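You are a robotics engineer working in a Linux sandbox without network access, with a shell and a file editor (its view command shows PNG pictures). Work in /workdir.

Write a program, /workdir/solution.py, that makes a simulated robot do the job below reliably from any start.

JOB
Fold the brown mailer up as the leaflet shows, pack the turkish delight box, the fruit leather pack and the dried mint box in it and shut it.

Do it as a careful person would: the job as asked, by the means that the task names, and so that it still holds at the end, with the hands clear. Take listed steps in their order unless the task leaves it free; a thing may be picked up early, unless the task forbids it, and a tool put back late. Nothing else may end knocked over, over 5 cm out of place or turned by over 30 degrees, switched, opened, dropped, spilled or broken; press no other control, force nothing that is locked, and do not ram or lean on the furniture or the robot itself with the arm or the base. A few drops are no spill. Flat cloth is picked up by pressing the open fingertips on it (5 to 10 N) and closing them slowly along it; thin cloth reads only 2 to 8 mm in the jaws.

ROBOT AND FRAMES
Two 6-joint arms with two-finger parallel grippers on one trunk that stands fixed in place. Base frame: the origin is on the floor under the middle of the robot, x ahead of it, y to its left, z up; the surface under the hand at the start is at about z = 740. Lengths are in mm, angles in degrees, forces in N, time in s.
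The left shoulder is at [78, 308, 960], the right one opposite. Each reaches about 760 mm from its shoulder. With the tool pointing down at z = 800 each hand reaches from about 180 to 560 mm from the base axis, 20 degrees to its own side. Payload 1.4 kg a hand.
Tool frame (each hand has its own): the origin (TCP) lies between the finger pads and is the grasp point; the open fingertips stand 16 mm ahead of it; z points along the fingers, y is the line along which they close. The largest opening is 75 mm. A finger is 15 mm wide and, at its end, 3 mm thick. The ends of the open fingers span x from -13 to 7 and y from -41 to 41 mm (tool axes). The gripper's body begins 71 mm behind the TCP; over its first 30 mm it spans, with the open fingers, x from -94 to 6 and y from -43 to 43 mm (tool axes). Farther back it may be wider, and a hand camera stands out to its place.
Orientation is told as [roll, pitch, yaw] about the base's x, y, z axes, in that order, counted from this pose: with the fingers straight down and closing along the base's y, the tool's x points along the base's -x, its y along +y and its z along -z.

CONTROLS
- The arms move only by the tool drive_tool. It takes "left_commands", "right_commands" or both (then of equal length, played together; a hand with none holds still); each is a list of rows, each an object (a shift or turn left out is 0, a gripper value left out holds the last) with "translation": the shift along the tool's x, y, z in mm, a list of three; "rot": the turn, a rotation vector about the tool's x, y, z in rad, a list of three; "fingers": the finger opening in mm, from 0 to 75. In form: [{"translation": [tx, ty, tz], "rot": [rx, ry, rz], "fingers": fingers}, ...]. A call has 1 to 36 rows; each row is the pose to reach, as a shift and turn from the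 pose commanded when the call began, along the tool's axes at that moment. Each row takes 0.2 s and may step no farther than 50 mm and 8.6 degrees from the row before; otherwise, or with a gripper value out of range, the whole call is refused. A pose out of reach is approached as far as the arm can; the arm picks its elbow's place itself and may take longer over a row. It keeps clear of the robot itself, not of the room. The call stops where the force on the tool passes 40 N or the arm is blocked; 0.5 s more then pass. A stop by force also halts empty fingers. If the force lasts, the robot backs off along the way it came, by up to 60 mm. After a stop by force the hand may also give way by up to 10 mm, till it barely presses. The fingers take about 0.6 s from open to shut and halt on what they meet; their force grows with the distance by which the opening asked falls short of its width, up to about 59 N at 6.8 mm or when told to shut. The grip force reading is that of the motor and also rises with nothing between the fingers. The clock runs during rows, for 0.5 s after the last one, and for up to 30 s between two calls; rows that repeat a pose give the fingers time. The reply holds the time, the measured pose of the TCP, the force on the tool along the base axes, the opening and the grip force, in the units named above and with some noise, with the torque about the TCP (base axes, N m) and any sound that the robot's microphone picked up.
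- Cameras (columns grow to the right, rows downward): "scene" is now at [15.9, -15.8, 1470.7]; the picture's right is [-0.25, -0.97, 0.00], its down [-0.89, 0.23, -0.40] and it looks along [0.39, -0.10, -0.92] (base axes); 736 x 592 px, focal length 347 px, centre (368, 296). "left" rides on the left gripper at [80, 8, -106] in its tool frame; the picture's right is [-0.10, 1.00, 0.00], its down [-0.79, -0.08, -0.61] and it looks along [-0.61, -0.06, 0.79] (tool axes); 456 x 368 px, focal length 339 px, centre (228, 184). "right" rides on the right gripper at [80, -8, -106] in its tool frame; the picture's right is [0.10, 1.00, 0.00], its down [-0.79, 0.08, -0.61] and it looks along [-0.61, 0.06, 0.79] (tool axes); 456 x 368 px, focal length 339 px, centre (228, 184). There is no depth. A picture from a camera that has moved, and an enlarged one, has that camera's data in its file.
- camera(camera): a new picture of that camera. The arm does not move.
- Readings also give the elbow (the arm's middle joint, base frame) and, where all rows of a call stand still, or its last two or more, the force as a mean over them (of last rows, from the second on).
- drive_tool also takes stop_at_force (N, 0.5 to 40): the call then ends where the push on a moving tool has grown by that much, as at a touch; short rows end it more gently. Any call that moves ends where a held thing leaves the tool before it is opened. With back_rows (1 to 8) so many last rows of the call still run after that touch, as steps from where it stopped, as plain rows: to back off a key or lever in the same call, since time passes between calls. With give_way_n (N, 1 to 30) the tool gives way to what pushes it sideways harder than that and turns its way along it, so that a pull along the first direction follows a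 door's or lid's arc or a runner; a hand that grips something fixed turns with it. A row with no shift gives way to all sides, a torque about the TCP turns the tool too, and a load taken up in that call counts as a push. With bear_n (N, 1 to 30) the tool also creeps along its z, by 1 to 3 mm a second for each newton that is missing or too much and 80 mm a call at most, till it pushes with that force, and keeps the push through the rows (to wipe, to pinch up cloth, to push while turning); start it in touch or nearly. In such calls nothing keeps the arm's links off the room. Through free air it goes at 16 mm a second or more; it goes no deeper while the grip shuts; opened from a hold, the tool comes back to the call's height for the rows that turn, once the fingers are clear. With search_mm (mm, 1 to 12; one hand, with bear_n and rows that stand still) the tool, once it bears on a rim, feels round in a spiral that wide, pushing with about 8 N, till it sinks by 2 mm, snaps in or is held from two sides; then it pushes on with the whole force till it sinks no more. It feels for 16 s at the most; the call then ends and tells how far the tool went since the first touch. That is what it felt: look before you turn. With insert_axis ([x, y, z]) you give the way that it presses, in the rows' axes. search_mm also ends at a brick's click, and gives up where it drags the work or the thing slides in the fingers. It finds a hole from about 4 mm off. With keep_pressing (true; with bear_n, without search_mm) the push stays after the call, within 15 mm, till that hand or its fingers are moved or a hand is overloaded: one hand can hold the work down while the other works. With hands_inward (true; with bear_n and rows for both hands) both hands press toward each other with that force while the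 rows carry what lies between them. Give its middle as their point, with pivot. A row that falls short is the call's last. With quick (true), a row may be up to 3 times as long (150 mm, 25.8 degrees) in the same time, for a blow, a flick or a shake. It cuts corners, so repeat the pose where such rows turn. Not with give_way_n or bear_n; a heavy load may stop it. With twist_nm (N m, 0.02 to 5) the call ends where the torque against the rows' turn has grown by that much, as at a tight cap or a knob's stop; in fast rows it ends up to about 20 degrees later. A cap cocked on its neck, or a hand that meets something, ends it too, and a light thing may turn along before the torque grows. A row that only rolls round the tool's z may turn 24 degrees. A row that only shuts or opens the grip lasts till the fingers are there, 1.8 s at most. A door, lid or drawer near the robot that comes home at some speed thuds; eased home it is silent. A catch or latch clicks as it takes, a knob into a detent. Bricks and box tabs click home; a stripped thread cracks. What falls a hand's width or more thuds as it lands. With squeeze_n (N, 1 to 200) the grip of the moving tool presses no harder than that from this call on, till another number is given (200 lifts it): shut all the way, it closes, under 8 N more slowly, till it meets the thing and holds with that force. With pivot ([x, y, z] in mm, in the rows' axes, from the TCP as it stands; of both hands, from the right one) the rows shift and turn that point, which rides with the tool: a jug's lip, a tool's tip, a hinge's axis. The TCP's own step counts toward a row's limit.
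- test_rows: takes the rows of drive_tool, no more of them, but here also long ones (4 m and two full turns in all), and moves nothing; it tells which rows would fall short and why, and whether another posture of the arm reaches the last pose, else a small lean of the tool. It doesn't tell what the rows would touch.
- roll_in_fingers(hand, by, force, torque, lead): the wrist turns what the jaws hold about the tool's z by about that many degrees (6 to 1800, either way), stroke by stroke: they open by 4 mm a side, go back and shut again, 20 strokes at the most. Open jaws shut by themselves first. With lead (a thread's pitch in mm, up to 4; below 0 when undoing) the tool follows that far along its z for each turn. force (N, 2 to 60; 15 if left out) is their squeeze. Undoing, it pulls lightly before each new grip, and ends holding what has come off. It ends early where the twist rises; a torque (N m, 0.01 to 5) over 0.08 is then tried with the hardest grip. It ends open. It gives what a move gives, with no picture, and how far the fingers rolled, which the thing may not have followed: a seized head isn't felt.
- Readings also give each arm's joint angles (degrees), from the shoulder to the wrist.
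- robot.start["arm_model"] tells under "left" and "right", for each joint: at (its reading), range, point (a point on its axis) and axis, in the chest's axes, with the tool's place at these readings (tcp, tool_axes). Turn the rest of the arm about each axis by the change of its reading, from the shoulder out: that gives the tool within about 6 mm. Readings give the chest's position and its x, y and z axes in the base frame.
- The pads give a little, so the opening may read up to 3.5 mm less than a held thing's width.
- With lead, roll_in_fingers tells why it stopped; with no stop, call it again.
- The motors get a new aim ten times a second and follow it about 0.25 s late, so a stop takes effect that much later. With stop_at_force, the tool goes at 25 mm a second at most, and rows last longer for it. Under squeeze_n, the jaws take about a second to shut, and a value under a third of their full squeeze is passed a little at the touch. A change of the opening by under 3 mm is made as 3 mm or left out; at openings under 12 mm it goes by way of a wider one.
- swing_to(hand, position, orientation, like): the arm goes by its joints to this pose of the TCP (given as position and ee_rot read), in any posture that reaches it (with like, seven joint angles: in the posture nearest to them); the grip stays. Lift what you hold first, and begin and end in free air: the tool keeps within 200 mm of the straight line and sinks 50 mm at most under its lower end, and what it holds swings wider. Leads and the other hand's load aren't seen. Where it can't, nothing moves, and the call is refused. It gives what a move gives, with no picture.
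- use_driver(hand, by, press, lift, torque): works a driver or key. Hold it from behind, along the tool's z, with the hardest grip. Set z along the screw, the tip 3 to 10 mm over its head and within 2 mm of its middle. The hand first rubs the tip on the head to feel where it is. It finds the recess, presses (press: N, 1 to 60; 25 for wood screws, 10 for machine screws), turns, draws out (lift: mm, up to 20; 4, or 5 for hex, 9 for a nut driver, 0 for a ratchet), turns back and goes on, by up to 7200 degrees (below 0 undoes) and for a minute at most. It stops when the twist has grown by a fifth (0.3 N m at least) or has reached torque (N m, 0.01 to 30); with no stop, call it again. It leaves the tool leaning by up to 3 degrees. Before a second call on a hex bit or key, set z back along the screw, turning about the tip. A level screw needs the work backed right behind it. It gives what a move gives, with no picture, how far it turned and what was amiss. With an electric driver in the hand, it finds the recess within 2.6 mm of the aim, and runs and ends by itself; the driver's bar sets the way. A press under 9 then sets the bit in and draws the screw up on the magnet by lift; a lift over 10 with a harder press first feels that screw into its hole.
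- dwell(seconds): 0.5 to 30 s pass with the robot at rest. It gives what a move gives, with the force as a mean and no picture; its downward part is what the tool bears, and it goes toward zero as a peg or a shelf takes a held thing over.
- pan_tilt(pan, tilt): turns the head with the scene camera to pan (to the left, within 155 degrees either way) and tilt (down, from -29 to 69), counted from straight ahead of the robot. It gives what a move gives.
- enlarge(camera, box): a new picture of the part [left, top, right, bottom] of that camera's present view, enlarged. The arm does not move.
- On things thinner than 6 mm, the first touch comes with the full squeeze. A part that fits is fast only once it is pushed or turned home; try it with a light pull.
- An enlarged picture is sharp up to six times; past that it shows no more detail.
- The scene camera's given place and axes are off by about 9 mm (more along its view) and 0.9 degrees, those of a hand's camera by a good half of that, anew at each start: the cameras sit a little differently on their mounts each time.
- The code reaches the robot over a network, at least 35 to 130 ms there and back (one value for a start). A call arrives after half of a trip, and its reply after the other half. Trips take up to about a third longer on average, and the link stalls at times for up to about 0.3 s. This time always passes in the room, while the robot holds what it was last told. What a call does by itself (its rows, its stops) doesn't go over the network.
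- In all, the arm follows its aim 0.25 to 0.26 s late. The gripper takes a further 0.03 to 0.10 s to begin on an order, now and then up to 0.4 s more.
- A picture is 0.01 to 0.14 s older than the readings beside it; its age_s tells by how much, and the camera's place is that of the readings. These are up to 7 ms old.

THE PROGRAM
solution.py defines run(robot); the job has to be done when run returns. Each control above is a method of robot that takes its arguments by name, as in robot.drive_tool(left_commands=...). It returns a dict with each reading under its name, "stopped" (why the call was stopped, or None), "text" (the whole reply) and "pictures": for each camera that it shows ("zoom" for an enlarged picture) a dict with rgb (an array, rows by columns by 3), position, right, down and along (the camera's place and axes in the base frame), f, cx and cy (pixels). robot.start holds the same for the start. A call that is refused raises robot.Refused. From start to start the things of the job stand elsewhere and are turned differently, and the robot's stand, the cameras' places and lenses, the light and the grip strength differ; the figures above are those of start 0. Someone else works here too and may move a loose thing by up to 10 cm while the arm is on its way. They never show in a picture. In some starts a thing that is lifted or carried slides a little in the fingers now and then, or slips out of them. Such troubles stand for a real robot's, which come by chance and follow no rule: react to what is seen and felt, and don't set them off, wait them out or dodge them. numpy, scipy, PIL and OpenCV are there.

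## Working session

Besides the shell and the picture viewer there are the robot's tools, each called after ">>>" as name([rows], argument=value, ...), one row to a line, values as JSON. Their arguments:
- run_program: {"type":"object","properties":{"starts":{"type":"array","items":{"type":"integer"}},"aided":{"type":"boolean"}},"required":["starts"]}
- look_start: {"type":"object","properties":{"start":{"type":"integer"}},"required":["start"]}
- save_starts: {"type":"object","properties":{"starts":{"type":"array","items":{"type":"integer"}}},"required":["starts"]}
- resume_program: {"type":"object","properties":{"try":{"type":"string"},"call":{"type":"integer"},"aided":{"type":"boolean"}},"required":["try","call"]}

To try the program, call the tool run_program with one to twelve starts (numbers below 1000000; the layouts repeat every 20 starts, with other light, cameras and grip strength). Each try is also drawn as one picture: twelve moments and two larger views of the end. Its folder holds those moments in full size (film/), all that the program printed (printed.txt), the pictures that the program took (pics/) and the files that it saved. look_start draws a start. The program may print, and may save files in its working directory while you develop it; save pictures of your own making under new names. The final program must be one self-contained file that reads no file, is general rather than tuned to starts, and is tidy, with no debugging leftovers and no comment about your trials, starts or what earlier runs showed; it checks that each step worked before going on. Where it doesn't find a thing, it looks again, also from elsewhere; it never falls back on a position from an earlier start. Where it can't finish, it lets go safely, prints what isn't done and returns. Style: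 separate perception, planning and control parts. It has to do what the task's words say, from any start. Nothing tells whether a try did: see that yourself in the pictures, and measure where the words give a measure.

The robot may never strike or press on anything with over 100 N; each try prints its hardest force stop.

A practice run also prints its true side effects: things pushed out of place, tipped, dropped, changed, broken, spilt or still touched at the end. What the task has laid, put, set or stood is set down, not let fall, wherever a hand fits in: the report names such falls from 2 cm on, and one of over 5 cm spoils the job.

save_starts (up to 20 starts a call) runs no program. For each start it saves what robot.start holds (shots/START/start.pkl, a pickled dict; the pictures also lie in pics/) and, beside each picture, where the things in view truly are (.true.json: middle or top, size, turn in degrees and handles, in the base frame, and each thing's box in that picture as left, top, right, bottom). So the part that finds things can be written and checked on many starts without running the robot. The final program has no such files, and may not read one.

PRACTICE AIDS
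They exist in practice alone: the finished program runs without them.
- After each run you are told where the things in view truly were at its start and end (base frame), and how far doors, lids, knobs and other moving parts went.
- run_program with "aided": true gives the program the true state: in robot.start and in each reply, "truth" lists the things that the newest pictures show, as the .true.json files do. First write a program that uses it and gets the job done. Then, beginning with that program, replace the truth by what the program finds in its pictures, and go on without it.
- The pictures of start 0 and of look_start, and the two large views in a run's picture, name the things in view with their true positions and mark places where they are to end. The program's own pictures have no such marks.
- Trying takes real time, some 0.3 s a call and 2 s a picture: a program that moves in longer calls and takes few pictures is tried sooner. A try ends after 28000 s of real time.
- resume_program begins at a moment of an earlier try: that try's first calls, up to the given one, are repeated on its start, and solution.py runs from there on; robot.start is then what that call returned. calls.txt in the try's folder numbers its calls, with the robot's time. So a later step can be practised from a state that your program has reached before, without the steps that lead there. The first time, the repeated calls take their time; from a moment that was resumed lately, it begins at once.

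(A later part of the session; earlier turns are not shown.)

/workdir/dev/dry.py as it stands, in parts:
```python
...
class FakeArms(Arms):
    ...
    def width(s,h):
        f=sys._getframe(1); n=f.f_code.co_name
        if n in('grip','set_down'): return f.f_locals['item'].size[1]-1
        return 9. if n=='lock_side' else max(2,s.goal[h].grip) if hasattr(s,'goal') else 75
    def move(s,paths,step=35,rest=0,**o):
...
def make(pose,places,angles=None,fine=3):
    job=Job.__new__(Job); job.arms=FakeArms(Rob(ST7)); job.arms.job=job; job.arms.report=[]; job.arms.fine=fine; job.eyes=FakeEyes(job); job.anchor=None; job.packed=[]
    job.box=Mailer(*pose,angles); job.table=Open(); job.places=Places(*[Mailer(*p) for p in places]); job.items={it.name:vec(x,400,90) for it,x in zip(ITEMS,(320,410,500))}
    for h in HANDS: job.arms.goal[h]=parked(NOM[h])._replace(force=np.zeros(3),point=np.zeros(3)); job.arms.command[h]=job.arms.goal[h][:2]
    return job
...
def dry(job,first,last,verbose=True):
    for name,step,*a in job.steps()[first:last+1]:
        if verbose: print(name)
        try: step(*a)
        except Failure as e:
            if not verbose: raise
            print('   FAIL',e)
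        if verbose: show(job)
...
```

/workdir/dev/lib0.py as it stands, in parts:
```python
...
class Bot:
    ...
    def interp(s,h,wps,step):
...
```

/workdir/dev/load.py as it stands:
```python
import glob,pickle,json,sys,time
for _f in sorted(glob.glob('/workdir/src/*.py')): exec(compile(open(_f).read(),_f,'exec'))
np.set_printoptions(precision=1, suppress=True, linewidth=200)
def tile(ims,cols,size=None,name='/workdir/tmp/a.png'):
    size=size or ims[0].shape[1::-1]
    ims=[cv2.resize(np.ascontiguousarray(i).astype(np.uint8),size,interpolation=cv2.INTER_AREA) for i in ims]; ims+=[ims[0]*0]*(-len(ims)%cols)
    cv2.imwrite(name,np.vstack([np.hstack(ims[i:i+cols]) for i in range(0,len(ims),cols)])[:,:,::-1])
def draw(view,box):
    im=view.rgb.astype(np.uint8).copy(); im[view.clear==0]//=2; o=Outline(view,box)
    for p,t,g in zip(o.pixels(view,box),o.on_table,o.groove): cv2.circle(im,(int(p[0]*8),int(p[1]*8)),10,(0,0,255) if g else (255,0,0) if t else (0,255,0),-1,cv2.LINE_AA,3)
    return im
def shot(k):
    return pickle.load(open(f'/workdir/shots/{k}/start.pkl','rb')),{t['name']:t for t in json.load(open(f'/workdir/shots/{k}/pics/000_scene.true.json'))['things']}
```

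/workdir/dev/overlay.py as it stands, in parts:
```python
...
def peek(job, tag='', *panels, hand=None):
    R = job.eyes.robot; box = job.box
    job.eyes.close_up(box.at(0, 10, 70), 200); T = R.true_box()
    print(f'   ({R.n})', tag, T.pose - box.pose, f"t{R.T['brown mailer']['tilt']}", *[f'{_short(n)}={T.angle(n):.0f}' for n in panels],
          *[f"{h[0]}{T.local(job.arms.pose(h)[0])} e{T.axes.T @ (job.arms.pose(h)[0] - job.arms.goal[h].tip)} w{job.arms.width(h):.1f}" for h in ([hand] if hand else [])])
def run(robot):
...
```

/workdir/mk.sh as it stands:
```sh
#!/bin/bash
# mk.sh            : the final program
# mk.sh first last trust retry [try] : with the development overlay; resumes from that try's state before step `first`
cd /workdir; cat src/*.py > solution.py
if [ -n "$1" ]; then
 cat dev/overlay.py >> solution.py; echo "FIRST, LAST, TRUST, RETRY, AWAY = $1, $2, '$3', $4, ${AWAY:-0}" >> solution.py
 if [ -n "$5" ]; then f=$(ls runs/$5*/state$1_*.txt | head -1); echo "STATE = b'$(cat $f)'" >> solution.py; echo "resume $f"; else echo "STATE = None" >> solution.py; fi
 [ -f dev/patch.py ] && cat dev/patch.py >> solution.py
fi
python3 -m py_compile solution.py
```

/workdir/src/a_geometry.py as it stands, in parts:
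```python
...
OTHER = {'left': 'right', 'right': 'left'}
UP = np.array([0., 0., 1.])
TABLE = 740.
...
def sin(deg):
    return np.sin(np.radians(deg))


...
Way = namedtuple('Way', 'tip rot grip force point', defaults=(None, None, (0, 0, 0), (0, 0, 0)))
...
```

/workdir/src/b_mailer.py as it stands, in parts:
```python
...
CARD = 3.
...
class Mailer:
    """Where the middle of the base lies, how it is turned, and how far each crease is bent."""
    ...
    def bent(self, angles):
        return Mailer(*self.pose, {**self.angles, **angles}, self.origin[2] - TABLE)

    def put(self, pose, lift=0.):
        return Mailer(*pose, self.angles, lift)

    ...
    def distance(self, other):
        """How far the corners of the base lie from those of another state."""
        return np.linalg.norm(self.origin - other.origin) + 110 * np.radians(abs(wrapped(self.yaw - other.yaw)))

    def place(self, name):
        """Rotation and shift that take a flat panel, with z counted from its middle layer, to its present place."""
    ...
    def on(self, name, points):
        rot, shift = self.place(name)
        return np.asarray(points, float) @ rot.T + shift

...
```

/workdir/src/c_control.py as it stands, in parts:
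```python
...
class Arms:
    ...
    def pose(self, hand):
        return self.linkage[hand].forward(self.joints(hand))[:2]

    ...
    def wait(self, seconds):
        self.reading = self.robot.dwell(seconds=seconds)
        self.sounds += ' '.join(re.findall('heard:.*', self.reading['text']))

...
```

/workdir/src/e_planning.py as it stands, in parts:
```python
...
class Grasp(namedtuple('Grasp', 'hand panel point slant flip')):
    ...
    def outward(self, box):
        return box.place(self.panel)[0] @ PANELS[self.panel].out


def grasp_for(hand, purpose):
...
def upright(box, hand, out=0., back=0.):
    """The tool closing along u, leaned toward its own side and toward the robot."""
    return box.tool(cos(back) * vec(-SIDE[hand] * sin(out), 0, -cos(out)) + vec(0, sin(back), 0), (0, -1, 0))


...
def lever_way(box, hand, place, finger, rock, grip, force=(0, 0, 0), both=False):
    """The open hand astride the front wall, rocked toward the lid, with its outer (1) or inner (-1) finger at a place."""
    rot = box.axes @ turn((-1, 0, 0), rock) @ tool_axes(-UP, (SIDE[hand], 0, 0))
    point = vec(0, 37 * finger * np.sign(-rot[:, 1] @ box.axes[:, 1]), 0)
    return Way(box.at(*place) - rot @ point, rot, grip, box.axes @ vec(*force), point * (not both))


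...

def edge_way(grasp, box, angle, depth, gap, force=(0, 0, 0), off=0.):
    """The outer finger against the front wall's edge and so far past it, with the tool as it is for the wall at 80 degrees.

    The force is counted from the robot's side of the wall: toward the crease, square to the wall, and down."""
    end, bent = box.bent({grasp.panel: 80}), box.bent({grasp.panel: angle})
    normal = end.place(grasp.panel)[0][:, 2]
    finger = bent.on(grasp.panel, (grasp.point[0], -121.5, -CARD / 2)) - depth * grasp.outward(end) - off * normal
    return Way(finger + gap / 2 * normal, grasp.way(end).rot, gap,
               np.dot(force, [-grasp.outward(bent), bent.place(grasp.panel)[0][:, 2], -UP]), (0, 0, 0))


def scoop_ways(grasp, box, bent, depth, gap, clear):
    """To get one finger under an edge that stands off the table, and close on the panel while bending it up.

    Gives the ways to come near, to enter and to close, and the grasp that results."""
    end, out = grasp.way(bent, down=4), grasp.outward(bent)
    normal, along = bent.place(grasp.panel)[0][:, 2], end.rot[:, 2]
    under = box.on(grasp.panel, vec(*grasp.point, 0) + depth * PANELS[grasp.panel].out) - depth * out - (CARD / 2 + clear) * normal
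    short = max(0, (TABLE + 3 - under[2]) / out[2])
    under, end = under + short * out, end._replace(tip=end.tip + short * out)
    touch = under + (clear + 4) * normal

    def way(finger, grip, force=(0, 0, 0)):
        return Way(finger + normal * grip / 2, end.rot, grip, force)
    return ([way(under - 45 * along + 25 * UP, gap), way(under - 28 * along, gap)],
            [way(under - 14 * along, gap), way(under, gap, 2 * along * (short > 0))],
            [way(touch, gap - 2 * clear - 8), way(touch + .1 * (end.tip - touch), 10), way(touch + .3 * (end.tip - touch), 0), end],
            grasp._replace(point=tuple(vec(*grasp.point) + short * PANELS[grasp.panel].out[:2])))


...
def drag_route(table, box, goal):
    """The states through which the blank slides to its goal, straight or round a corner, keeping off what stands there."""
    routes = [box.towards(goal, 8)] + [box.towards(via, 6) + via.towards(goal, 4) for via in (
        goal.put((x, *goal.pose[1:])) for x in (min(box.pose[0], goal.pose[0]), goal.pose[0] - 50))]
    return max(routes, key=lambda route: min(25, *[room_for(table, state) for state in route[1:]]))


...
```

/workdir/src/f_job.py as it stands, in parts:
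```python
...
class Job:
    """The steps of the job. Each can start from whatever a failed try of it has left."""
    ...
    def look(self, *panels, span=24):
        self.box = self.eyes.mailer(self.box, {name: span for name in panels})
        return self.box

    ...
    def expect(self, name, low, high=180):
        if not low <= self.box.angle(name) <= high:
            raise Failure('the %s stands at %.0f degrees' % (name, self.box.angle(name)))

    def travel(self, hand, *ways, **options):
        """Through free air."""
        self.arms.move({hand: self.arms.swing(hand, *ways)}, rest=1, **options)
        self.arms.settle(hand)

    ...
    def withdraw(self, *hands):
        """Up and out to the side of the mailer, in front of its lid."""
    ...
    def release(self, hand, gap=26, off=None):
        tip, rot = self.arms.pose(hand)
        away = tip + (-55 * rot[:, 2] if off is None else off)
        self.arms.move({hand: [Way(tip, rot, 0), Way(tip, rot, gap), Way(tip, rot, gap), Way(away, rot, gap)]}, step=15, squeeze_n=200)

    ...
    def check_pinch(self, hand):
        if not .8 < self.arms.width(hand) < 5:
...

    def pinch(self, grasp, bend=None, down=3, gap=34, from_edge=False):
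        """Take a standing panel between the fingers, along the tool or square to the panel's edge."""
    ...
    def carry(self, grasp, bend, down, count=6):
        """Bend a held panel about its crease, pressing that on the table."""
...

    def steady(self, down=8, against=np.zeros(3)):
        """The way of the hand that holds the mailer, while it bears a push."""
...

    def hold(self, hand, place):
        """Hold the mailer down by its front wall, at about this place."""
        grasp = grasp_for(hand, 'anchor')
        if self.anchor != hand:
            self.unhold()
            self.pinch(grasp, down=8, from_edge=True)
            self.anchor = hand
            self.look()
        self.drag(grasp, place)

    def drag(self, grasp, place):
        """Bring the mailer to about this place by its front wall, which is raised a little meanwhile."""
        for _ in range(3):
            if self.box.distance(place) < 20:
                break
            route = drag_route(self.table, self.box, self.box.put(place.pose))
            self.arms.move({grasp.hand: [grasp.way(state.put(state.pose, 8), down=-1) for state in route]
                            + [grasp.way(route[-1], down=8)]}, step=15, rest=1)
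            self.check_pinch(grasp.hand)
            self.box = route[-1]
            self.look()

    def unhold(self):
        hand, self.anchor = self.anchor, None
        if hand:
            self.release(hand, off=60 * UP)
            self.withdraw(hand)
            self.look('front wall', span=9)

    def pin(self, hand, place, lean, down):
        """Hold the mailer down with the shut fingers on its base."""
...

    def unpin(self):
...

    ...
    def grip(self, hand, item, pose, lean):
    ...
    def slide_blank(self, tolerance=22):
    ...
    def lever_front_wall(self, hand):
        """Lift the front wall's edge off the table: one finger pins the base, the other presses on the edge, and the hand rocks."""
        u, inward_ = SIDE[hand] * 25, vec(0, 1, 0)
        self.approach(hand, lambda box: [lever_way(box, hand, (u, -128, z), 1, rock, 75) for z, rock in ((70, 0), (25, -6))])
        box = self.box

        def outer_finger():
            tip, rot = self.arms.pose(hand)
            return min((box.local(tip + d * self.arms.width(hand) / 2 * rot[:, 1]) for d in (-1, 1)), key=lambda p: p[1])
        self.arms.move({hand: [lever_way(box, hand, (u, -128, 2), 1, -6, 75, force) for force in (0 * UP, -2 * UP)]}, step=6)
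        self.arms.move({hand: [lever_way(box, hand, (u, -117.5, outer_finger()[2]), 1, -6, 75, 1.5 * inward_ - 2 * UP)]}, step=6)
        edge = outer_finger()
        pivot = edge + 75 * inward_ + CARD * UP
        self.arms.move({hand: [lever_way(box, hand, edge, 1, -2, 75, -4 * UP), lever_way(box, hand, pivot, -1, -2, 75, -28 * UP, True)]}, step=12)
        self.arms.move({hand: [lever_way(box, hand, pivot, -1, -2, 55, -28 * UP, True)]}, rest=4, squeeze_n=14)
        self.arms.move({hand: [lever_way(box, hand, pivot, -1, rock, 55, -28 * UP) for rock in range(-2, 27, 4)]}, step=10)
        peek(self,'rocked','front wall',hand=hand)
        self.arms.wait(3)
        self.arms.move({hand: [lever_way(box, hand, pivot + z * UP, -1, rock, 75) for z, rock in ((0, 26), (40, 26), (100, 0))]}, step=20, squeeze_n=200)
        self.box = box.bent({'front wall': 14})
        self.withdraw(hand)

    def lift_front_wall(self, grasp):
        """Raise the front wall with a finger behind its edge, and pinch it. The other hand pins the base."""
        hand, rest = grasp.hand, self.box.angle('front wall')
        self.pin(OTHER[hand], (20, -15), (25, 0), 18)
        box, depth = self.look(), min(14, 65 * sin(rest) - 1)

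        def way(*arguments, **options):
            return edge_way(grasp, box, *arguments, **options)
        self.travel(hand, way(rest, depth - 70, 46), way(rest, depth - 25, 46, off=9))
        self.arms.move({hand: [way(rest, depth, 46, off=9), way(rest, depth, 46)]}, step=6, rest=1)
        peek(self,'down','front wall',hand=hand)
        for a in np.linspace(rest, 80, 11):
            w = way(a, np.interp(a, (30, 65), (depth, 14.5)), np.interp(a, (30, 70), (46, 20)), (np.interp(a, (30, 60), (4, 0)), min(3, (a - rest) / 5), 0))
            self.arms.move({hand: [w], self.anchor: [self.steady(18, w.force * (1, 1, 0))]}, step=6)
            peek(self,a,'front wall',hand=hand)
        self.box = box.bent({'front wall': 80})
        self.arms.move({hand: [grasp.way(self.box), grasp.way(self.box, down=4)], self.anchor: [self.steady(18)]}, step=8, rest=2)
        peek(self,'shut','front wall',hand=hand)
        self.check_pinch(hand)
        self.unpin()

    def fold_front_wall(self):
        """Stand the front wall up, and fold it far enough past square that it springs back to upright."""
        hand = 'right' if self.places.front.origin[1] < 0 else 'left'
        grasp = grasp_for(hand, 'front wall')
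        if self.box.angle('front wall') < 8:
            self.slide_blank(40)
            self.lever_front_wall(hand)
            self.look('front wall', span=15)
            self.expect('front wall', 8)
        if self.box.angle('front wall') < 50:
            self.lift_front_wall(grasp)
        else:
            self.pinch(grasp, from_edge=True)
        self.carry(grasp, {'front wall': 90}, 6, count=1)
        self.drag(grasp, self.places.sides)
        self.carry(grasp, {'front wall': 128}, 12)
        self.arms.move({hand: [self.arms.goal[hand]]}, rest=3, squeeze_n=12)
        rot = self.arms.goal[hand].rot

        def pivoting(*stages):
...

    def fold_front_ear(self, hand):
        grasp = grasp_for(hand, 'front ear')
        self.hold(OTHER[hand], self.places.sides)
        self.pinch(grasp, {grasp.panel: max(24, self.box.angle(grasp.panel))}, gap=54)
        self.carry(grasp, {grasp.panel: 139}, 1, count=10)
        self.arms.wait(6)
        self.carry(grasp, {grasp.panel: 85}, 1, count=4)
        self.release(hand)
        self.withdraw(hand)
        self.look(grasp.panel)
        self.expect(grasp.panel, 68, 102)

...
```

>>> resume_program(try="runs/084_start0", call=157, aided=true)

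```text
start 0: the program ran to its end; ended at 299 s after 11 calls; force stops 1, the hardest at 40 N; side effects: parcel is still touched; picture: runs/087_start0/film.png
truly, at the start (base frame, mm): brown mailer middle [317.0, -238.0, 741.0], turned -83.0 degrees; turkish delight box middle [453.0, 137.0, 751.0], turned -158.0 degrees; brown mailer inside top [321.0, -238.0, 743.0], turned -83.0 degrees; fruit leather pack middle [398.0, -13.0, 749.0], turned 68.0 degrees; dried mint box middle [286.0, 123.0, 749.0], turned -118.0 degrees; brown mailer front wall middle [229.0, -248.0, 741.0], turned to 0.0 degrees (shut 90.0, open 0.0); brown mailer back wall middle [406.0, -228.0, 741.0], turned to -0.0 degrees (shut 90.0, open 0.0); brown mailer right outer wall middle [332.0, -363.0, 741.0], turned to -0.0 degrees (shut 90.0, open 0.0); brown mailer left outer wall middle [302.0, -113.0, 741.0], turned to -0.0 degrees (shut 90.0, open 0.0); brown mailer right front ear middle [244.0, -363.0, 741.0], turned to -0.0 degrees (shut 90.0, open 0.0); brown mailer left front ear middle [217.0, -134.0, 741.0], turned to -0.0 degrees (shut 90.0, open 0.0); brown mailer right back ear middle [418.0, -342.0, 741.0], turned to 0.0 degrees (shut 90.0, open 0.0); brown mailer left back ear middle [391.0, -114.0, 741.0], turned to 0.0 degrees (shut 90.0, open 0.0); brown mailer right wall top middle [336.0, -399.0, 741.0], turned to 0.0 degrees (shut 90.0, open 0.0); brown mailer left wall top middle [298.0, -77.0, 741.0], turned to 0.0 degrees (shut 90.0, open 0.0); brown mailer lid middle [492.0, -218.0, 741.0], turned to -0.0 degrees (shut 90.0, open 0.0)
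truly, at the end (base frame, mm): brown mailer middle [423.0, 90.0, 742.0], turned -91.0 degrees; turkish delight box middle [499.0, 417.0, 751.0], turned 88.0 degrees; fruit leather pack middle [319.0, 415.0, 749.0], turned 88.0 degrees; dried mint box middle [402.0, 398.0, 749.0], turned -92.0 degrees; brown mailer front wall middle [335.0, 92.0, 747.0], turned to 9.5 degrees (shut 90.0, open 0.0); brown mailer left front ear middle [339.0, 207.0, 747.0], turned to 0.0 degrees (shut 90.0, open 0.0); brown mailer left outer wall middle [426.0, 216.0, 742.0], turned to 0.1 degrees (shut 90.0, open 0.0); brown mailer right front ear middle [334.0, -23.0, 747.0], turned to 0.0 degrees (shut 90.0, open 0.0); brown mailer left wall top middle [427.0, 252.0, 742.0], turned to 0.0 degrees (shut 90.0, open 0.0); brown mailer back wall middle [512.0, 88.0, 742.0], turned to 0.0 degrees (shut 90.0, open 0.0); brown mailer right outer wall middle [421.0, -36.0, 742.0], turned to 0.2 degrees (shut 90.0, open 0.0); brown mailer left back ear middle [513.0, 203.0, 742.0], turned to 0.0 degrees (shut 90.0, open 0.0); brown mailer left inner wall middle [427.0, 287.0, 742.0], turned to 0.0 degrees (shut 90.0, open 0.0); brown mailer right wall top middle [420.0, -72.0, 742.0], turned to 0.1 degrees (shut 90.0, open 0.0); brown mailer right back ear middle [509.0, -27.0, 742.0], turned to 0.1 degrees (shut 90.0, open 0.0); brown mailer right inner wall middle [419.0, -107.0, 742.0], turned to -0.0 degrees (shut 90.0, open 0.0)
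truly, parts that move: brown mailer front wall turns from 90 (shut) to 0 (open) degrees: 0 at the start, 0 to 9.5 on the way, 9.5 at the end; brown mailer back wall turns from 90 (shut) to 0 (open) degrees: -0 at the start, -0 to -0 on the way, 0 at the end; brown mailer right outer wall turns from 90 (shut) to 0 (open) degrees: -0 at the start, -0 to 0.2 on the way, 0.2 at the end; brown mailer left outer wall turns from 90 (shut) to 0 (open) degrees: -0 at the start, -0 to 0.1 on the way, 0.1 at the end; brown mailer right front ear turns from 90 (shut) to 0 (open) degrees: -0 at the start, -0 to -0 on the way, 0 at the end; brown mailer left front ear turns from 90 (shut) to 0 (open) degrees: -0 at the start, -0 to -0 on the way, 0 at the end; brown mailer right back ear turns from 90 (shut) to 0 (open) degrees: 0 at the start, 0 to 0.1 on the way, 0.1 at the end; brown mailer left back ear turns from 90 (shut) to 0 (open) degrees: 0 at the start, 0 to 0 on the way, 0 at the end
4 fold the front wall t=277
  [162] approach:1227<lever_front_wall:1500<fold_front_wall:1546 [414.6  74.5 -91.1] t0 
   STOP 167 lever_front_wall:1512<fold_front_wall:1546 stopped in row 8 (left hand): the force on the tool passed its limit at 40 N (the readings are from after the 
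FAILED stopped in row 8 (left hand): the force on the tool passed its limit at 40 N (the readings are from after the stop); the commanded pose is now the measured one  ['fold_front_wall:1546', 'lever_front_wall:1512', 'move:340']
```

```bash
cd /workdir; sed -i 's/-28 \* UP/-20 * UP/g; s/rest=4, squeeze_n=14/rest=4, squeeze_n=10/' src/f_job.py
python3 - <<'E'
p='/workdir/dev/overlay.py'; s=open(p).read()
s=s.replace("""w{job.arms.width(h):.1f}" for h in""","""w{job.arms.width(h):.1f} f{T.axes.T @ job.arms.reading[h + '_force']}" for h in""")
open(p,'w').write(s)
p='/workdir/src/f_job.py'; s=open(p).read()
s=s.replace("rest=4, squeeze_n=10)\n","rest=4, squeeze_n=10)\n        peek(self,'pinned','front wall',hand=hand)\n")
open(p,'w').write(s)
E
./mk.sh 4 4 truth 0 084_start0
```

```text
resume runs/084_start0/state4_157.txt
```

>>> resume_program(try="runs/084_start0", call=157, aided=true)

```text
start 0: the program ran to its end; ended at 309 s after 17 calls; force stops 0; side effects: none; picture: runs/088_start0/film.png
truly, at the start (base frame, mm): brown mailer middle [317.0, -238.0, 741.0], turned -83.0 degrees; turkish delight box middle [453.0, 137.0, 751.0], turned -158.0 degrees; brown mailer inside top [321.0, -238.0, 743.0], turned -83.0 degrees; fruit leather pack middle [398.0, -13.0, 749.0], turned 68.0 degrees; dried mint box middle [286.0, 123.0, 749.0], turned -118.0 degrees; brown mailer front wall middle [229.0, -248.0, 741.0], turned to 0.0 degrees (shut 90.0, open 0.0); brown mailer back wall middle [406.0, -228.0, 741.0], turned to -0.0 degrees (shut 90.0, open 0.0); brown mailer right outer wall middle [332.0, -363.0, 741.0], turned to -0.0 degrees (shut 90.0, open 0.0); brown mailer left outer wall middle [302.0, -113.0, 741.0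], turned to -0.0 degrees (shut 90.0, open 0.0); brown mailer right front ear middle [244.0, -363.0, 741.0], turned to -0.0 degrees (shut 90.0, open 0.0); brown mailer left front ear middle [217.0, -134.0, 741.0], turned to -0.0 degrees (shut 90.0, open 0.0); brown mailer right back ear middle [418.0, -342.0, 741.0], turned to 0.0 degrees (shut 90.0, open 0.0); brown mailer left back ear middle [391.0, -114.0, 741.0], turned to 0.0 degrees (shut 90.0, open 0.0); brown mailer right wall top middle [336.0, -399.0, 741.0], turned to 0.0 degrees (shut 90.0, open 0.0); brown mailer left wall top middle [298.0, -77.0, 741.0], turned to 0.0 degrees (shut 90.0, open 0.0); brown mailer lid middle [492.0, -218.0, 741.0], turned to -0.0 degrees (shut 90.0, open 0.0)
truly, at the end (base frame, mm): brown mailer middle [420.0, 91.0, 742.0], turned -91.0 degrees; turkish delight box middle [499.0, 417.0, 751.0], turned 88.0 degrees; brown mailer inside top [424.0, 90.0, 743.0], turned -91.0 degrees; fruit leather pack middle [319.0, 415.0, 749.0], turned 88.0 degrees; dried mint box middle [402.0, 398.0, 749.0], turned -92.0 degrees; brown mailer left inner wall middle [424.0, 288.0, 742.0], turned to 0.0 degrees (shut 90.0, open 0.0); brown mailer left wall top middle [423.0, 252.0, 742.0], turned to 0.0 degrees (shut 90.0, open 0.0); brown mailer left outer wall middle [422.0, 216.0, 742.0], turned to 0.1 degrees (shut 90.0, open 0.0); brown mailer left front ear middle [335.0, 207.0, 745.0], turned to 0.0 degrees (shut 90.0, open 0.0); brown mailer left back ear middle [510.0, 204.0, 742.0], turned to 0.1 degrees (shut 90.0, open 0.0); brown mailer left lid wing middle [598.0, 193.0, 742.0], turned to 0.0 degrees (shut 90.0, open 0.0); brown mailer front wall middle [331.0, 92.0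, 745.0], turned to 6.6 degrees (shut 90.0, open 0.0); brown mailer back wall middle [509.0, 89.0, 742.0], turned to -0.0 degrees (shut 90.0, open 0.0); brown mailer lid middle [596.0, 87.0, 741.0], turned to 0.0 degrees (shut 90.0, open 0.0); brown mailer right front ear middle [330.0, -23.0, 745.0], turned to 0.0 degrees (shut 90.0, open 0.0); brown mailer right outer wall middle [417.0, -35.0, 742.0], turned to 0.0 degrees (shut 90.0, open 0.0)
truly, parts that move: brown mailer front wall turns from 90 (shut) to 0 (open) degrees: 0 at the start, 0 to 6.6 on the way, 6.6 at the end; brown mailer back wall turns from 90 (shut) to 0 (open) degrees: -0 at the start, -0 to -0 on the way, -0 at the end; brown mailer right outer wall turns from 90 (shut) to 0 (open) degrees: -0 at the start, -0 to -0 on the way, 0 at the end; brown mailer left outer wall turns from 90 (shut) to 0 (open) degrees: -0 at the start, -0 to 0.1 on the way, 0.1 at the end; brown mailer right front ear turns from 90 (shut) to 0 (open) degrees: -0 at the start, -0 to -0 on the way, 0 at the end; brown mailer left front ear turns from 90 (shut) to 0 (open) degrees: -0 at the start, -0 to -0 on the way, 0 at the end; brown mailer right back ear turns from 90 (shut) to 0 (open) degrees: 0 at the start, 0 to 0.1 on the way, 0.1 at the end; brown mailer left back ear turns from 90 (shut) to 0 (open) degrees: 0 at the start, 0 to 0.1 on the way, 0.1 at the end
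4 fold the front wall t=277
  [162] approach:1227<lever_front_wall:1500<fold_front_wall:1547 [414.6  74.5 -91.1] t0 
   (167) pinned [ 8. -0.  0.] t0 F=0 l[-25.5 -87.5   2. ] e[-0.1 -2.9 -1.7] w72.7 f[ 0.7 -3.  19.3]
   (169) rocked [10. -1.  0.] t0 F=7 l[-25.1 -80.6  15.8] e[ 1.3  2.2 -5.4] w55.8 f[-0.8 -0.2 16.5]
  [173] fold_front_wall:1548 [424.6  74.5 -91.1] t0 F=7 
FAILED the front wall stands at 7 degrees  ['fold_front_wall:1549', 'expect:1215']
```

```bash
cd /workdir; python3 - <<'E'
p='/workdir/src/f_job.py'; s=open(p).read()
a=s.index('        self.arms.move({hand: [lever_way(box, hand, edge, 1, -2'); b=s.index("        self.box = box.bent({'front wall': 14})")
s=s[:a]+'''
        def pressed(rock, grip, both=False):
            return lever_way(box, hand, pivot, -1, rock, grip, -20 * UP, both)
        self.arms.move({hand: [lever_way(box, hand, edge, 1, -2, 75, -4 * UP)]}, step=12)
        for rock in (24, 28):
            self.arms.move({hand: [pressed(-2, 75, True)]}, step=12)
            self.arms.move({hand: [pressed(-2, 62, True)]}, rest=3, squeeze_n=11)
            peek(self,'pinned','front wall',hand=hand)
            self.arms.move({hand: [pressed(0, 62), pressed(rock, 62)]}, step=15, rest=2)
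            peek(self,'rocked','front wall',hand=hand)
            self.arms.move({hand: [pressed(rock, 75)]}, rest=2)
        self.arms.move({hand: [lever_way(box, hand, pivot + z * UP, -1, rock, 75) for z, rock in ((0, 28), (40, 28), (100, 0))]}, step=20, squeeze_n=200)
'''+s[b:].replace("'front wall': 14","'front wall': 18")
open(p,'w').write(s)
E
./mk.sh 4 4 truth 0 084_start0
```

```text
resume runs/084_start0/state4_157.txt
```

>>> resume_program(try="runs/084_start0", call=157, aided=true)

```text
start 0: the program ran to its end; ended at 310 s after 19 calls; force stops 1, the hardest at 40 N; side effects: parcel front is still touched; picture: runs/089_start0/film.png
truly, at the start (base frame, mm): brown mailer middle [317.0, -238.0, 741.0], turned -83.0 degrees; turkish delight box middle [453.0, 137.0, 751.0], turned -158.0 degrees; brown mailer inside top [321.0, -238.0, 743.0], turned -83.0 degrees; fruit leather pack middle [398.0, -13.0, 749.0], turned 68.0 degrees; dried mint box middle [286.0, 123.0, 749.0], turned -118.0 degrees; brown mailer front wall middle [229.0, -248.0, 741.0], turned to 0.0 degrees (shut 90.0, open 0.0); brown mailer back wall middle [406.0, -228.0, 741.0], turned to -0.0 degrees (shut 90.0, open 0.0); brown mailer right outer wall middle [332.0, -363.0, 741.0], turned to -0.0 degrees (shut 90.0, open 0.0); brown mailer left outer wall middle [302.0, -113.0, 741.0], turned to -0.0 degrees (shut 90.0, open 0.0); brown mailer right front ear middle [244.0, -363.0, 741.0], turned to -0.0 degrees (shut 90.0, open 0.0); brown mailer left front ear middle [217.0, -134.0, 741.0], turned to -0.0 degrees (shut 90.0, open 0.0); brown mailer right back ear middle [418.0, -342.0, 741.0], turned to 0.0 degrees (shut 90.0, open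 0.0); brown mailer left back ear middle [391.0, -114.0, 741.0], turned to 0.0 degrees (shut 90.0, open 0.0); brown mailer right wall top middle [336.0, -399.0, 741.0], turned to 0.0 degrees (shut 90.0, open 0.0); brown mailer left wall top middle [298.0, -77.0, 741.0], turned to 0.0 degrees (shut 90.0, open 0.0); brown mailer lid middle [492.0, -218.0, 741.0], turned to -0.0 degrees (shut 90.0, open 0.0)
truly, at the end (base frame, mm): brown mailer middle [416.0, 92.0, 742.0], turned -91.0 degrees; turkish delight box middle [499.0, 417.0, 751.0], turned 88.0 degrees; fruit leather pack middle [319.0, 415.0, 749.0], turned 88.0 degrees; brown mailer front wall middle [328.0, 94.0, 748.0], turned to 11.6 degrees (shut 90.0, open 0.0); brown mailer left front ear middle [332.0, 209.0, 748.0], turned to 0.0 degrees (shut 90.0, open 0.0); brown mailer left outer wall middle [419.0, 218.0, 742.0], turned to 0.2 degrees (shut 90.0, open 0.0); brown mailer right front ear middle [327.0, -21.0, 748.0], turned to 0.0 degrees (shut 90.0, open 0.0); brown mailer left wall top middle [419.0, 254.0, 742.0], turned to 0.0 degrees (shut 90.0, open 0.0); brown mailer back wall middle [506.0, 90.0, 742.0], turned to -0.0 degrees (shut 90.0, open 0.0); brown mailer right outer wall middle [414.0, -34.0, 742.0], turned to 0.2 degrees (shut 90.0, open 0.0); brown mailer left inner wall middle [420.0, 289.0, 742.0], turned to 0.0 degrees (shut 90.0, open 0.0); brown mailer left back ear middle [506.0, 205.0, 742.0], turned to 0.6 degrees (shut 90.0, open 0.0); brown mailer right wall top middle [413.0, -70.0, 742.0], turned to 0.1 degrees (shut 90.0, open 0.0); brown mailer right back ear middle [502.0, -25.0, 742.0], turned to 0.1 degrees (shut 90.0, open 0.0); brown mailer right inner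 wall middle [413.0, -105.0, 742.0], turned to -0.0 degrees (shut 90.0, open 0.0); brown mailer lid middle [593.0, 89.0, 742.0], turned to -0.0 degrees (shut 90.0, open 0.0)
truly, parts that move: brown mailer front wall turns from 90 (shut) to 0 (open) degrees: 0 at the start, 0 to 11.6 on the way, 11.6 at the end; brown mailer back wall turns from 90 (shut) to 0 (open) degrees: -0 at the start, -0 to -0 on the way, -0 at the end; brown mailer right outer wall turns from 90 (shut) to 0 (open) degrees: -0 at the start, -0 to 0.2 on the way, 0.2 at the end; brown mailer left outer wall turns from 90 (shut) to 0 (open) degrees: -0 at the start, -0 to 0.2 on the way, 0.2 at the end; brown mailer right front ear turns from 90 (shut) to 0 (open) degrees: -0 at the start, -0 to -0 on the way, 0 at the end; brown mailer left front ear turns from 90 (shut) to 0 (open) degrees: -0 at the start, -0 to -0 on the way, 0 at the end; brown mailer right back ear turns from 90 (shut) to 0 (open) degrees: 0 at the start, 0 to 0.1 on the way, 0.1 at the end; brown mailer left back ear turns from 90 (shut) to 0 (open) degrees: 0 at the start, 0 to 0.6 on the way, 0.6 at the end
4 fold the front wall t=277
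  [162] approach:1227<lever_front_wall:1500<fold_front_wall:1552 [414.6  74.5 -91.1] t0 
   (168) pinned [ 7. -0.  0.] t0 F=0 l[-25.2 -86.    1.8] e[-0.1 -2.1 -1.9] w74.2 f[-0.5 -3.2 19.1]
   (170) rocked [ 8. -1.  0.] t0 F=8 l[-24.9 -79.4  15.9] e[ 1.2  2.4 -4.2] w60.8 f[-0.2  2.2 18.5]
   (174) pinned [ 7. -1.  0.] t0 F=8 l[-26.8 -88.5   2.2] e[-0.7 -4.6 -1.5] w68.4 f[ 0.4 -3.  16. ]
   STOP 175 lever_front_wall:1518<fold_front_wall:1552 stopped in row 7 (left hand): the force on the tool passed its limit at 40 N (the readings are from after the 
FAILED stopped in row 7 (left hand): the force on the tool passed its limit at 40 N (the readings are from after the stop); the commanded pose is now the measured one  ['fold_front_wall:1552', 'lever_front_wall:1518', 'move:340']
```

```bash
cd /workdir; cat > tmp/scan6.py <<'E'
exec(open('/workdir/dev/dry.py').read().split("if __name__")[0])
for P in eval(sys.argv[1]):
    job=make(P,[P,(350,0,-90),(385,0,-90)]); hand='right' if P[1]<0 else 'left'
    out=[]
    for f in (lambda: job.lever_front_wall(hand), lambda: job.lift_front_wall(grasp_for(hand,'front wall'))):
        try: f()
        except Failure as e: out.append('FAIL')
        best={}
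        for st,R in job.arms.report:
            if any(x.startswith(('withdraw','park')) for x in st): R={k:v for k,v in R.items() if k!='JOINT'}
            for k,v in R.items():
                if k not in best or v[0]<best[k][0]: best[k]=v
        job.arms.report.clear(); out.append(' '.join(f'{k}{best[k][:3 if k=="JOINT" else 1]}' for k in('ARMS','PLATE','JOINT','LEAN') if k in best))
    print(P,*out,sep=' | ')
E
python3 tmp/scan6.py "[(415,74,-90),(372,-60,-90),(372,-110,-90),(360,-110,-90),(372,-160,-90),(395,-140,-90),(432,-120,-90),(432,-180,-90),(432,-240,-90),(372,230,-90)]"
```

```text
(415, 74, -90) | PLATE(93,) JOINT(8, 'left', 4) LEAN(0,) | ARMS(28,) PLATE(77,) JOINT(15, 'left', 4) LEAN(0,)
(372, -60, -90) | PLATE(51,) JOINT(15, 'right', 4) LEAN(0,) | ARMS(28,) PLATE(34,) JOINT(20, 'left', 4) LEAN(0,)
(372, -110, -90) | PLATE(51,) JOINT(18, 'right', 4) LEAN(0,) | ARMS(28,) PLATE(34,) JOINT(13, 'right', 4) LEAN(0,)
(360, -110, -90) | PLATE(39,) JOINT(19, 'right', 4) LEAN(0,) | ARMS(28,) PLATE(23,) JOINT(14, 'right', 4) LEAN(0,)
(372, -160, -90) | PLATE(51,) JOINT(20, 'right', 4) LEAN(0,) | ARMS(29,) PLATE(34,) JOINT(7, 'right', 4) LEAN(0,)
(395, -140, -90) | PLATE(74,) JOINT(16, 'right', 4) LEAN(0,) | ARMS(28,) PLATE(57,) JOINT(7, 'right', 4) LEAN(0,)
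(432, -120, -90) | PLATE(109,) JOINT(8, 'right', 4) LEAN(0,) | ARMS(28,) PLATE(94,) JOINT(6, 'right', 4) LEAN(0,)
(432, -180, -90) | PLATE(109,) JOINT(11, 'right', 4) LEAN(-7,) | ARMS(28,) PLATE(94,) JOINT(3, 'right', 4) LEAN(-3,)
(432, -240, -90) | PLATE(109,) JOINT(13, 'right', 4) LEAN(-14,) | ARMS(47,) PLATE(94,) JOINT(3, 'left', 3) LEAN(-10,)
(372, 230, -90) | PLATE(51,) JOINT(20, 'left', 4) LEAN(-9,) | ARMS(32,) PLATE(34,) JOINT(3, 'left', 4) LEAN(-4,)
```

```bash
cd /workdir; sed -i 's/for rock in (24, 28):/for _ in range(2):/; s/pressed(rock, 62)/pressed(24, 62)/; s/pressed(rock, 75)\]/pressed(24, 75)]/; s/((0, 28), (40, 28), (100, 0))/((0, 24), (40, 24), (100, 0))/' src/f_job.py
sed -i 's/^FRONT_POSES = .*/FRONT_POSES = (372, -80, -90), (372, 80, -90), (395, -100, -90), (432, -120, -90), (372, 150, -90)/' src/e_planning.py
cat > dev/patch.py <<'E'
_ff=Job.fold_front_wall
def _f(self):
    self.places=self.places._replace(front=Mailer(372,80,-90)); _ff(self)
Job.fold_front_wall=_f
E
./mk.sh 4 4 truth 0 084_start0
```

```text
resume runs/084_start0/state4_157.txt
```

>>> resume_program(try="runs/084_start0", call=157, aided=true)

```text
start 0: the program ran to its end; ended at 407 s after 83 calls; force stops 0; side effects: none; picture: runs/090_start0/film.png
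truly, at the start (base frame, mm): brown mailer middle [317.0, -238.0, 741.0], turned -83.0 degrees; turkish delight box middle [453.0, 137.0, 751.0], turned -158.0 degrees; brown mailer inside top [321.0, -238.0, 743.0], turned -83.0 degrees; fruit leather pack middle [398.0, -13.0, 749.0], turned 68.0 degrees; dried mint box middle [286.0, 123.0, 749.0], turned -118.0 degrees; brown mailer front wall middle [229.0, -248.0, 741.0], turned to 0.0 degrees (shut 90.0, open 0.0); brown mailer back wall middle [406.0, -228.0, 741.0], turned to -0.0 degrees (shut 90.0, open 0.0); brown mailer right outer wall middle [332.0, -363.0, 741.0], turned to -0.0 degrees (shut 90.0, open 0.0); brown mailer left outer wall middle [302.0, -113.0, 741.0], turned to -0.0 degrees (shut 90.0, open 0.0); brown mailer right front ear middle [244.0, -363.0, 741.0], turned to -0.0 degrees (shut 90.0, open 0.0); brown mailer left front ear middle [217.0, -134.0, 741.0], turned to -0.0 degrees (shut 90.0, open 0.0); brown mailer right back ear middle [418.0, -342.0, 741.0], turned to 0.0 degrees (shut 90.0, open 0.0); brown mailer left back ear middle [391.0, -114.0, 741.0], turned to 0.0 degrees (shut 90.0, open 0.0); brown mailer right wall top middle [336.0, -399.0, 741.0], turned to 0.0 degrees (shut 90.0, open 0.0); brown mailer left wall top middle [298.0, -77.0, 741.0], turned to 0.0 degrees (shut 90.0, open 0.0); brown mailer lid middle [492.0, -218.0, 741.0], turned to -0.0 degrees (shut 90.0, open 0.0)
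truly, at the end (base frame, mm): brown mailer middle [373.0, 14.0, 742.0], turned -89.0 degrees; turkish delight box middle [499.0, 417.0, 751.0], turned 88.0 degrees; brown mailer inside top [377.0, 14.0, 743.0], turned -89.0 degrees; fruit leather pack middle [319.0, 415.0, 749.0], turned 88.0 degrees; dried mint box middle [402.0, 398.0, 749.0], turned -92.0 degrees; brown mailer right front ear middle [303.0, -96.0, 774.0], turned to -39.7 degrees (shut 90.0, open 0.0); brown mailer right wall top middle [374.0, -148.0, 742.0], turned to -0.0 degrees (shut 90.0, open 0.0); brown mailer right inner wall middle [375.0, -183.0, 742.0], turned to 0.0 degrees (shut 90.0, open 0.0); brown mailer right outer wall middle [374.0, -112.0, 742.0], turned to 0.0 degrees (shut 90.0, open 0.0); brown mailer left inner wall middle [371.0, 211.0, 742.0], turned to 0.0 degrees (shut 90.0, open 0.0); brown mailer left wall top middle [371.0, 176.0, 742.0], turned to -0.0 degrees (shut 90.0, open 0.0); brown mailer left front ear middle [301.0, 122.0, 774.0], turned to -39.7 degrees (shut 90.0, open 0.0); brown mailer right back ear middle [461.0, -100.0, 742.0], turned to 0.0 degrees (shut 90.0, open 0.0); brown mailer left outer wall middle [371.0, 140.0, 742.0], turned to 0.0 degrees (shut 90.0, open 0.0); brown mailer front wall middle [318.0, 13.0, 774.0], turned to 94.1 degrees (shut 90.0, open 0.0); brown mailer left back ear middle [459.0, 130.0, 742.0], turned to 0.4 degrees (shut 90.0, open 0.0)
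truly, parts that move: brown mailer front wall turns from 90 (shut) to 0 (open) degrees: 0 at the start, 0 to 162.7 on the way, 94.1 at the end; brown mailer back wall turns from 90 (shut) to 0 (open) degrees: -0 at the start, -0 to -0 on the way, -0 at the end; brown mailer right outer wall turns from 90 (shut) to 0 (open) degrees: -0 at the start, -0 to 0.2 on the way, 0 at the end; brown mailer left outer wall turns from 90 (shut) to 0 (open) degrees: -0 at the start, -0 to 0.4 on the way, 0 at the end; brown mailer right front ear turns from 90 (shut) to 0 (open) degrees: -0 at the start, -77.4 to -0 on the way, -39.7 at the end; brown mailer left front ear turns from 90 (shut) to 0 (open) degrees: -0 at the start, -77.4 to -0 on the way, -39.7 at the end; brown mailer right back ear turns from 90 (shut) to 0 (open) degrees: 0 at the start, 0 to 0.1 on the way, 0 at the end; brown mailer left back ear turns from 90 (shut) to 0 (open) degrees: 0 at the start, 0 to 0.4 on the way, 0.4 at the end
4 fold the front wall t=277
  [162] slide_blank:1474<fold_front_wall:1551<_f:1889 [414.6  74.5 -91.1] t0 
  [171] approach:1227<lever_front_wall:1500<fold_front_wall:1552 [384.7  78.6 -90.1] t0 
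   (177) pinned [ 7. -1.  0.] t0 F=0 l[-25.4 -87.    2. ] e[ 0.3 -0.9 -1.8] w73.4 f[ 0.  -2.4 18.3]
   (179) rocked [ 8. -1.  0.] t0 F=8 l[-24.1 -83.7  16.6] e[ 1.5  0.2 -3.6] w62.6 f[-0.6  0.2 18.2]
   (183) pinned [ 8. -1.  0.] t0 F=7 l[-25.4 -89.3   2.6] e[ 0.2 -2.2 -1.2] w67.0 f[-0.3 -0.3 14.1]
   (185) rocked [ 9. -1.  0.] t0 F=34 l[-24.1 -86.7  17.8] e[ 1.6 -1.8 -2.3] w63.4 f[ 0.1 -1.4 16.3]
  [189] fold_front_wall:1553<_f:1889 [393.7  77.6 -90.1] t0 F=12 
  [191] approach:1227<pin:1324<lift_front_wall:1528 [393.7  77.6 -90.1] t0 
  [193] lift_front_wall:1529<fold_front_wall:1556<_f:1889 [393.7  77.6 -90.1] t0 
   (196) down [0. 0. 0.] t0 F=7 l[ -33.7 -106.8    7.4] e[ -3.7 -11.1   2.2] w46.1 f[-0.7 -3.   6.5]
   (198) 11.7 [0. 0. 0.] t0 F=8 l[-31.8 -96.1   9.1] e[-1.8 -0.4  3.9] w46.4 f[ 1.1 -3.8  1.7]
   (200) 18.53 [0. 0. 0.] t0 F=14 l[-31.4 -94.5  15.4] e[-1.4 -0.6  2.6] w46.4 f[ 0.3 -4.7  0.5]
   (202) 25.36 [0. 0. 0.] t0 F=21 l[-31.6 -91.8  22.8] e[-1.6 -0.7  2.8] w46.4 f[ 0.1 -5.6  0.1]
   (204) 32.19 [ 1. -0. -1.] t0 F=27 l[-30.4 -91.3  28.7] e[-2.  -1.5  2.1] w43.9 f[-0.4 -4.7 -0.5]
   (206) 39.019999999999996 [ 1. -0. -1.] t0 F=31 l[-30.8 -90.3  32.4] e[-2.3 -2.9  0.3] w40.3 f[ 0.2 -4.1 -1.6]
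   (208) 45.849999999999994 [ 2. -0. -1.] t0 F=36 l[-30.9 -90.1  36.6] e[-2.4 -4.6 -0.6] w35.6 f[-0.1 -5.5 -2.3]
   (210) 52.68000000000001 [ 2. -0. -1.] t0 F=42 l[-31.3 -87.7  41.2] e[-2.7 -5.9 -0.3] w32.0 f[-1.5 -5.4 -1.4]
   (212) 59.510000000000005 [ 3. -0. -2.] t0 F=46 l[-30.2 -87.7  43.4] e[-2.9 -8.6 -1.7] w27.4 f[-0.1 -4.  -0.5]
   (214) 66.34 [ 4. -0. -2.] t0 F=50 l[-30.5 -87.1  46. ] e[ -3.2 -11.6  -2.1] w22.7 f[-1.2 -6.4  1. ]
   (216) 73.17 [ 4. -0. -2.] t0 F=49 l[-30.7 -87.8  45.3] e[ -3.1 -18.5  -5.4] w20.2 f[ 0.6 -7.5  1.8]
   (218) 80.0 [ 4. -0. -2.] t0 F=52 l[-30.5 -85.4  46.8] e[ -2.7 -23.5  -5.9] w20.2 f[ 0.1 -7.9  4.1]
   (220) shut [ 5. -0. -2.] t0 F=78 l[-30.3 -69.9  58.7] e[-2.7  1.4  7.5] w2.2 f[-3.2 -1.3 11. ]
  [225] drag:1313<fold_front_wall:1560<_f:1889 [374.6   4.6 -88.1] t0 
  [227] drag:1313<fold_front_wall:1560<_f:1889 [370.6  -0.4 -89.1] t0 
  [229] drag:1313<fold_front_wall:1560<_f:1889 [368.6  -2.4 -90.1] t0 
  [238] fold_front_wall:1574<_f:1889 [377.6  -2.4 -89.1] t0 F=94 lfe=-40 rfe=-40 
REACHED 4 t=406
```

```bash
cd /workdir; python3 - <<'E'
p='/workdir/src/f_job.py'; s=open(p).read()
s=s.replace("            peek(self,'pinned','front wall',hand=hand)\n","").replace("            peek(self,'rocked','front wall',hand=hand)\n","")
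a=s.index('    def lift_front_wall'); b=s.index('    def fold_front_ear')
s=s[:a]+'''    def lift_front_wall(self, grasp):
        """Raise the front wall with a finger behind its edge, and pinch it. The other hand pins the base."""
        hand, rest = grasp.hand, self.box.angle('front wall')
        self.pin(OTHER[hand], (20, -15), (25, 0), 18)
        near, enter, rise = lift_ways(grasp, self.look())
        self.travel(hand, *near)
        self.arms.move({hand: enter}, step=6, rest=1)
        self.box = self.box.bent({'front wall': 80})
        shut = grasp.way(self.box)._replace(force=rise[-1].force)
        rise += [shut, shut, shut._replace(grip=13), shut._replace(grip=13), shut._replace(grip=13), shut, grasp.way(self.box, down=5)]
        self.arms.move({hand: rise, self.anchor: [self.steady(18, way.force * (1, 1, 0)) for way in rise]}, step=8, rest=2)
        peek(self,'shut','front wall',hand=hand)
        self.check_pinch(hand)
        self.unpin()

    def overfold(self, grasp):
        """Bend the upright front wall on to about 147 degrees. For the last of that it pivots in a light grip."""
        hand = grasp.hand

        def height():
            return self.arms.pose(hand)[0][2] - TABLE - CARD / 2
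        radius = height()
        peek(self,'upright','front wall',hand=hand)
        self.carry(grasp, {'front wall': 128}, 10)
        peek(self,'128','front wall',hand=hand)
        way = self.arms.goal[hand]
        self.arms.move({hand: [way]}, rest=3, squeeze_n=12)
        for angle, down in zip(np.linspace(131, 176, 16), np.linspace(10, 25, 16)):
            self.arms.move({hand: [grasp.way(self.box.bent({'front wall': angle}), down=down)._replace(rot=way.rot)]}, step=8)
            peek(self,(round(down),round(180-np.degrees(np.arcsin(height()/radius)))),'front wall','left front ear',hand=hand)
            if height() < radius * sin(147):
                break
        self.arms.wait(6)
        peek(self,'held','front wall','left front ear',hand=hand)
        self.arms.move({hand: [way]}, step=8)
        self.carry(grasp, {'front wall': 92}, 2, count=4)

    def fold_front_wall(self):
        """Stand the front wall up, and fold it far enough past square that it springs back to upright."""
        hand = 'right' if self.places.front.origin[1] < 0 else 'left'
        grasp = grasp_for(hand, 'front wall')
        if self.box.angle('front wall') < 8:
            self.slide_blank(30)
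            self.lever_front_wall(hand)
            self.look('front wall', span=15)
            self.expect('front wall', 8)
        if self.box.angle('front wall') < 50:
            self.lift_front_wall(grasp)
        else:
            self.pinch(grasp, from_edge=True)
        self.carry(grasp, {'front wall': 90}, 6, count=1)
        self.drag(grasp, self.places.sides.put(self.places.sides.pose - (20, 0, 0)))
        self.overfold(grasp)
        self.release(hand, 30)
        self.withdraw(hand)
        self.box = self.box.bent({'front wall': 86, 'left front ear': -10, 'right front ear': -10})
        self.look('front wall', 'left front ear', 'right front ear')
        self.expect('front wall', 78, 100)

'''+s[b:]
a=s.index('    def hold(self'); b=s.index('    def unhold')
s=s[:a]+'''    def hold(self, hand, place):
        """Hold the mailer down by its front wall, at about this place."""
        grasp = grasp_for(hand, 'anchor')
        if self.anchor != hand:
            self.unhold()
            self.pinch(grasp, down=8, from_edge=True)
            self.anchor = hand
            self.look()
        for _ in range(3):
            if self.box.distance(place) > 20:
                self.drag(grasp, place)
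                self.look()

    def drag(self, grasp, place):
        """Bring the mailer to a place by its front wall, which is raised a little meanwhile."""
        route = drag_route(self.table, self.box, self.box.put(place.pose))
        self.arms.move({grasp.hand: [grasp.way(state.put(state.pose, 8), down=-1) for state in route]
                        + [grasp.way(route[-1], down=8)]}, step=15, rest=1)
        self.check_pinch(grasp.hand)
        self.box = route[-1]

'''+s[b:]
open(p,'w').write(s)
p='/workdir/src/e_planning.py'; s=open(p).read()
a=s.index('def edge_way'); b=s.index('def scoop_ways')
s=s[:a]+'''def lift_ways(grasp, box):
    """To raise the front wall from a little off the table to 80 degrees with the outer finger: ways to come near, enter and rise.

    At first the finger pushes toward the crease, so that the edge does not slip on it."""
    rest, end = box.angle(grasp.panel), box.bent({grasp.panel: 80})
    normal, first = end.place(grasp.panel)[0][:, 2], min(14, 65 * sin(rest) - 4)

    def way(angle, depth, gap, off=0., radial=0., square=0.):
        bent = box.bent({grasp.panel: angle})
        finger = bent.on(grasp.panel, (grasp.point[0], -121.5, -CARD / 2)) - depth * grasp.outward(end) - off * normal
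        return Way(finger + gap / 2 * normal, grasp.way(end).rot, gap, square * bent.place(grasp.panel)[0][:, 2] - radial * grasp.outward(bent))
    return ([way(rest, first - 70, 46), way(rest, first - 25, 46, 9)], [way(rest, first, 46, 9), way(rest, first, 46), way(rest, first, 46, radial=4)],
            [way(a, np.interp(a, (20, 60), (first, 14.5)), np.interp(a, (30, 70), (46, 20)), 0, np.interp(a, (40, 75), (4.5, 1)), min(3.7, (a - rest) / 4))
             for a in np.linspace(rest, 80, 13)])


'''+s[b:]
open(p,'w').write(s)
E
./mk.sh 4 4 truth 0 084_start0
```

```text
resume runs/084_start0/state4_157.txt
```

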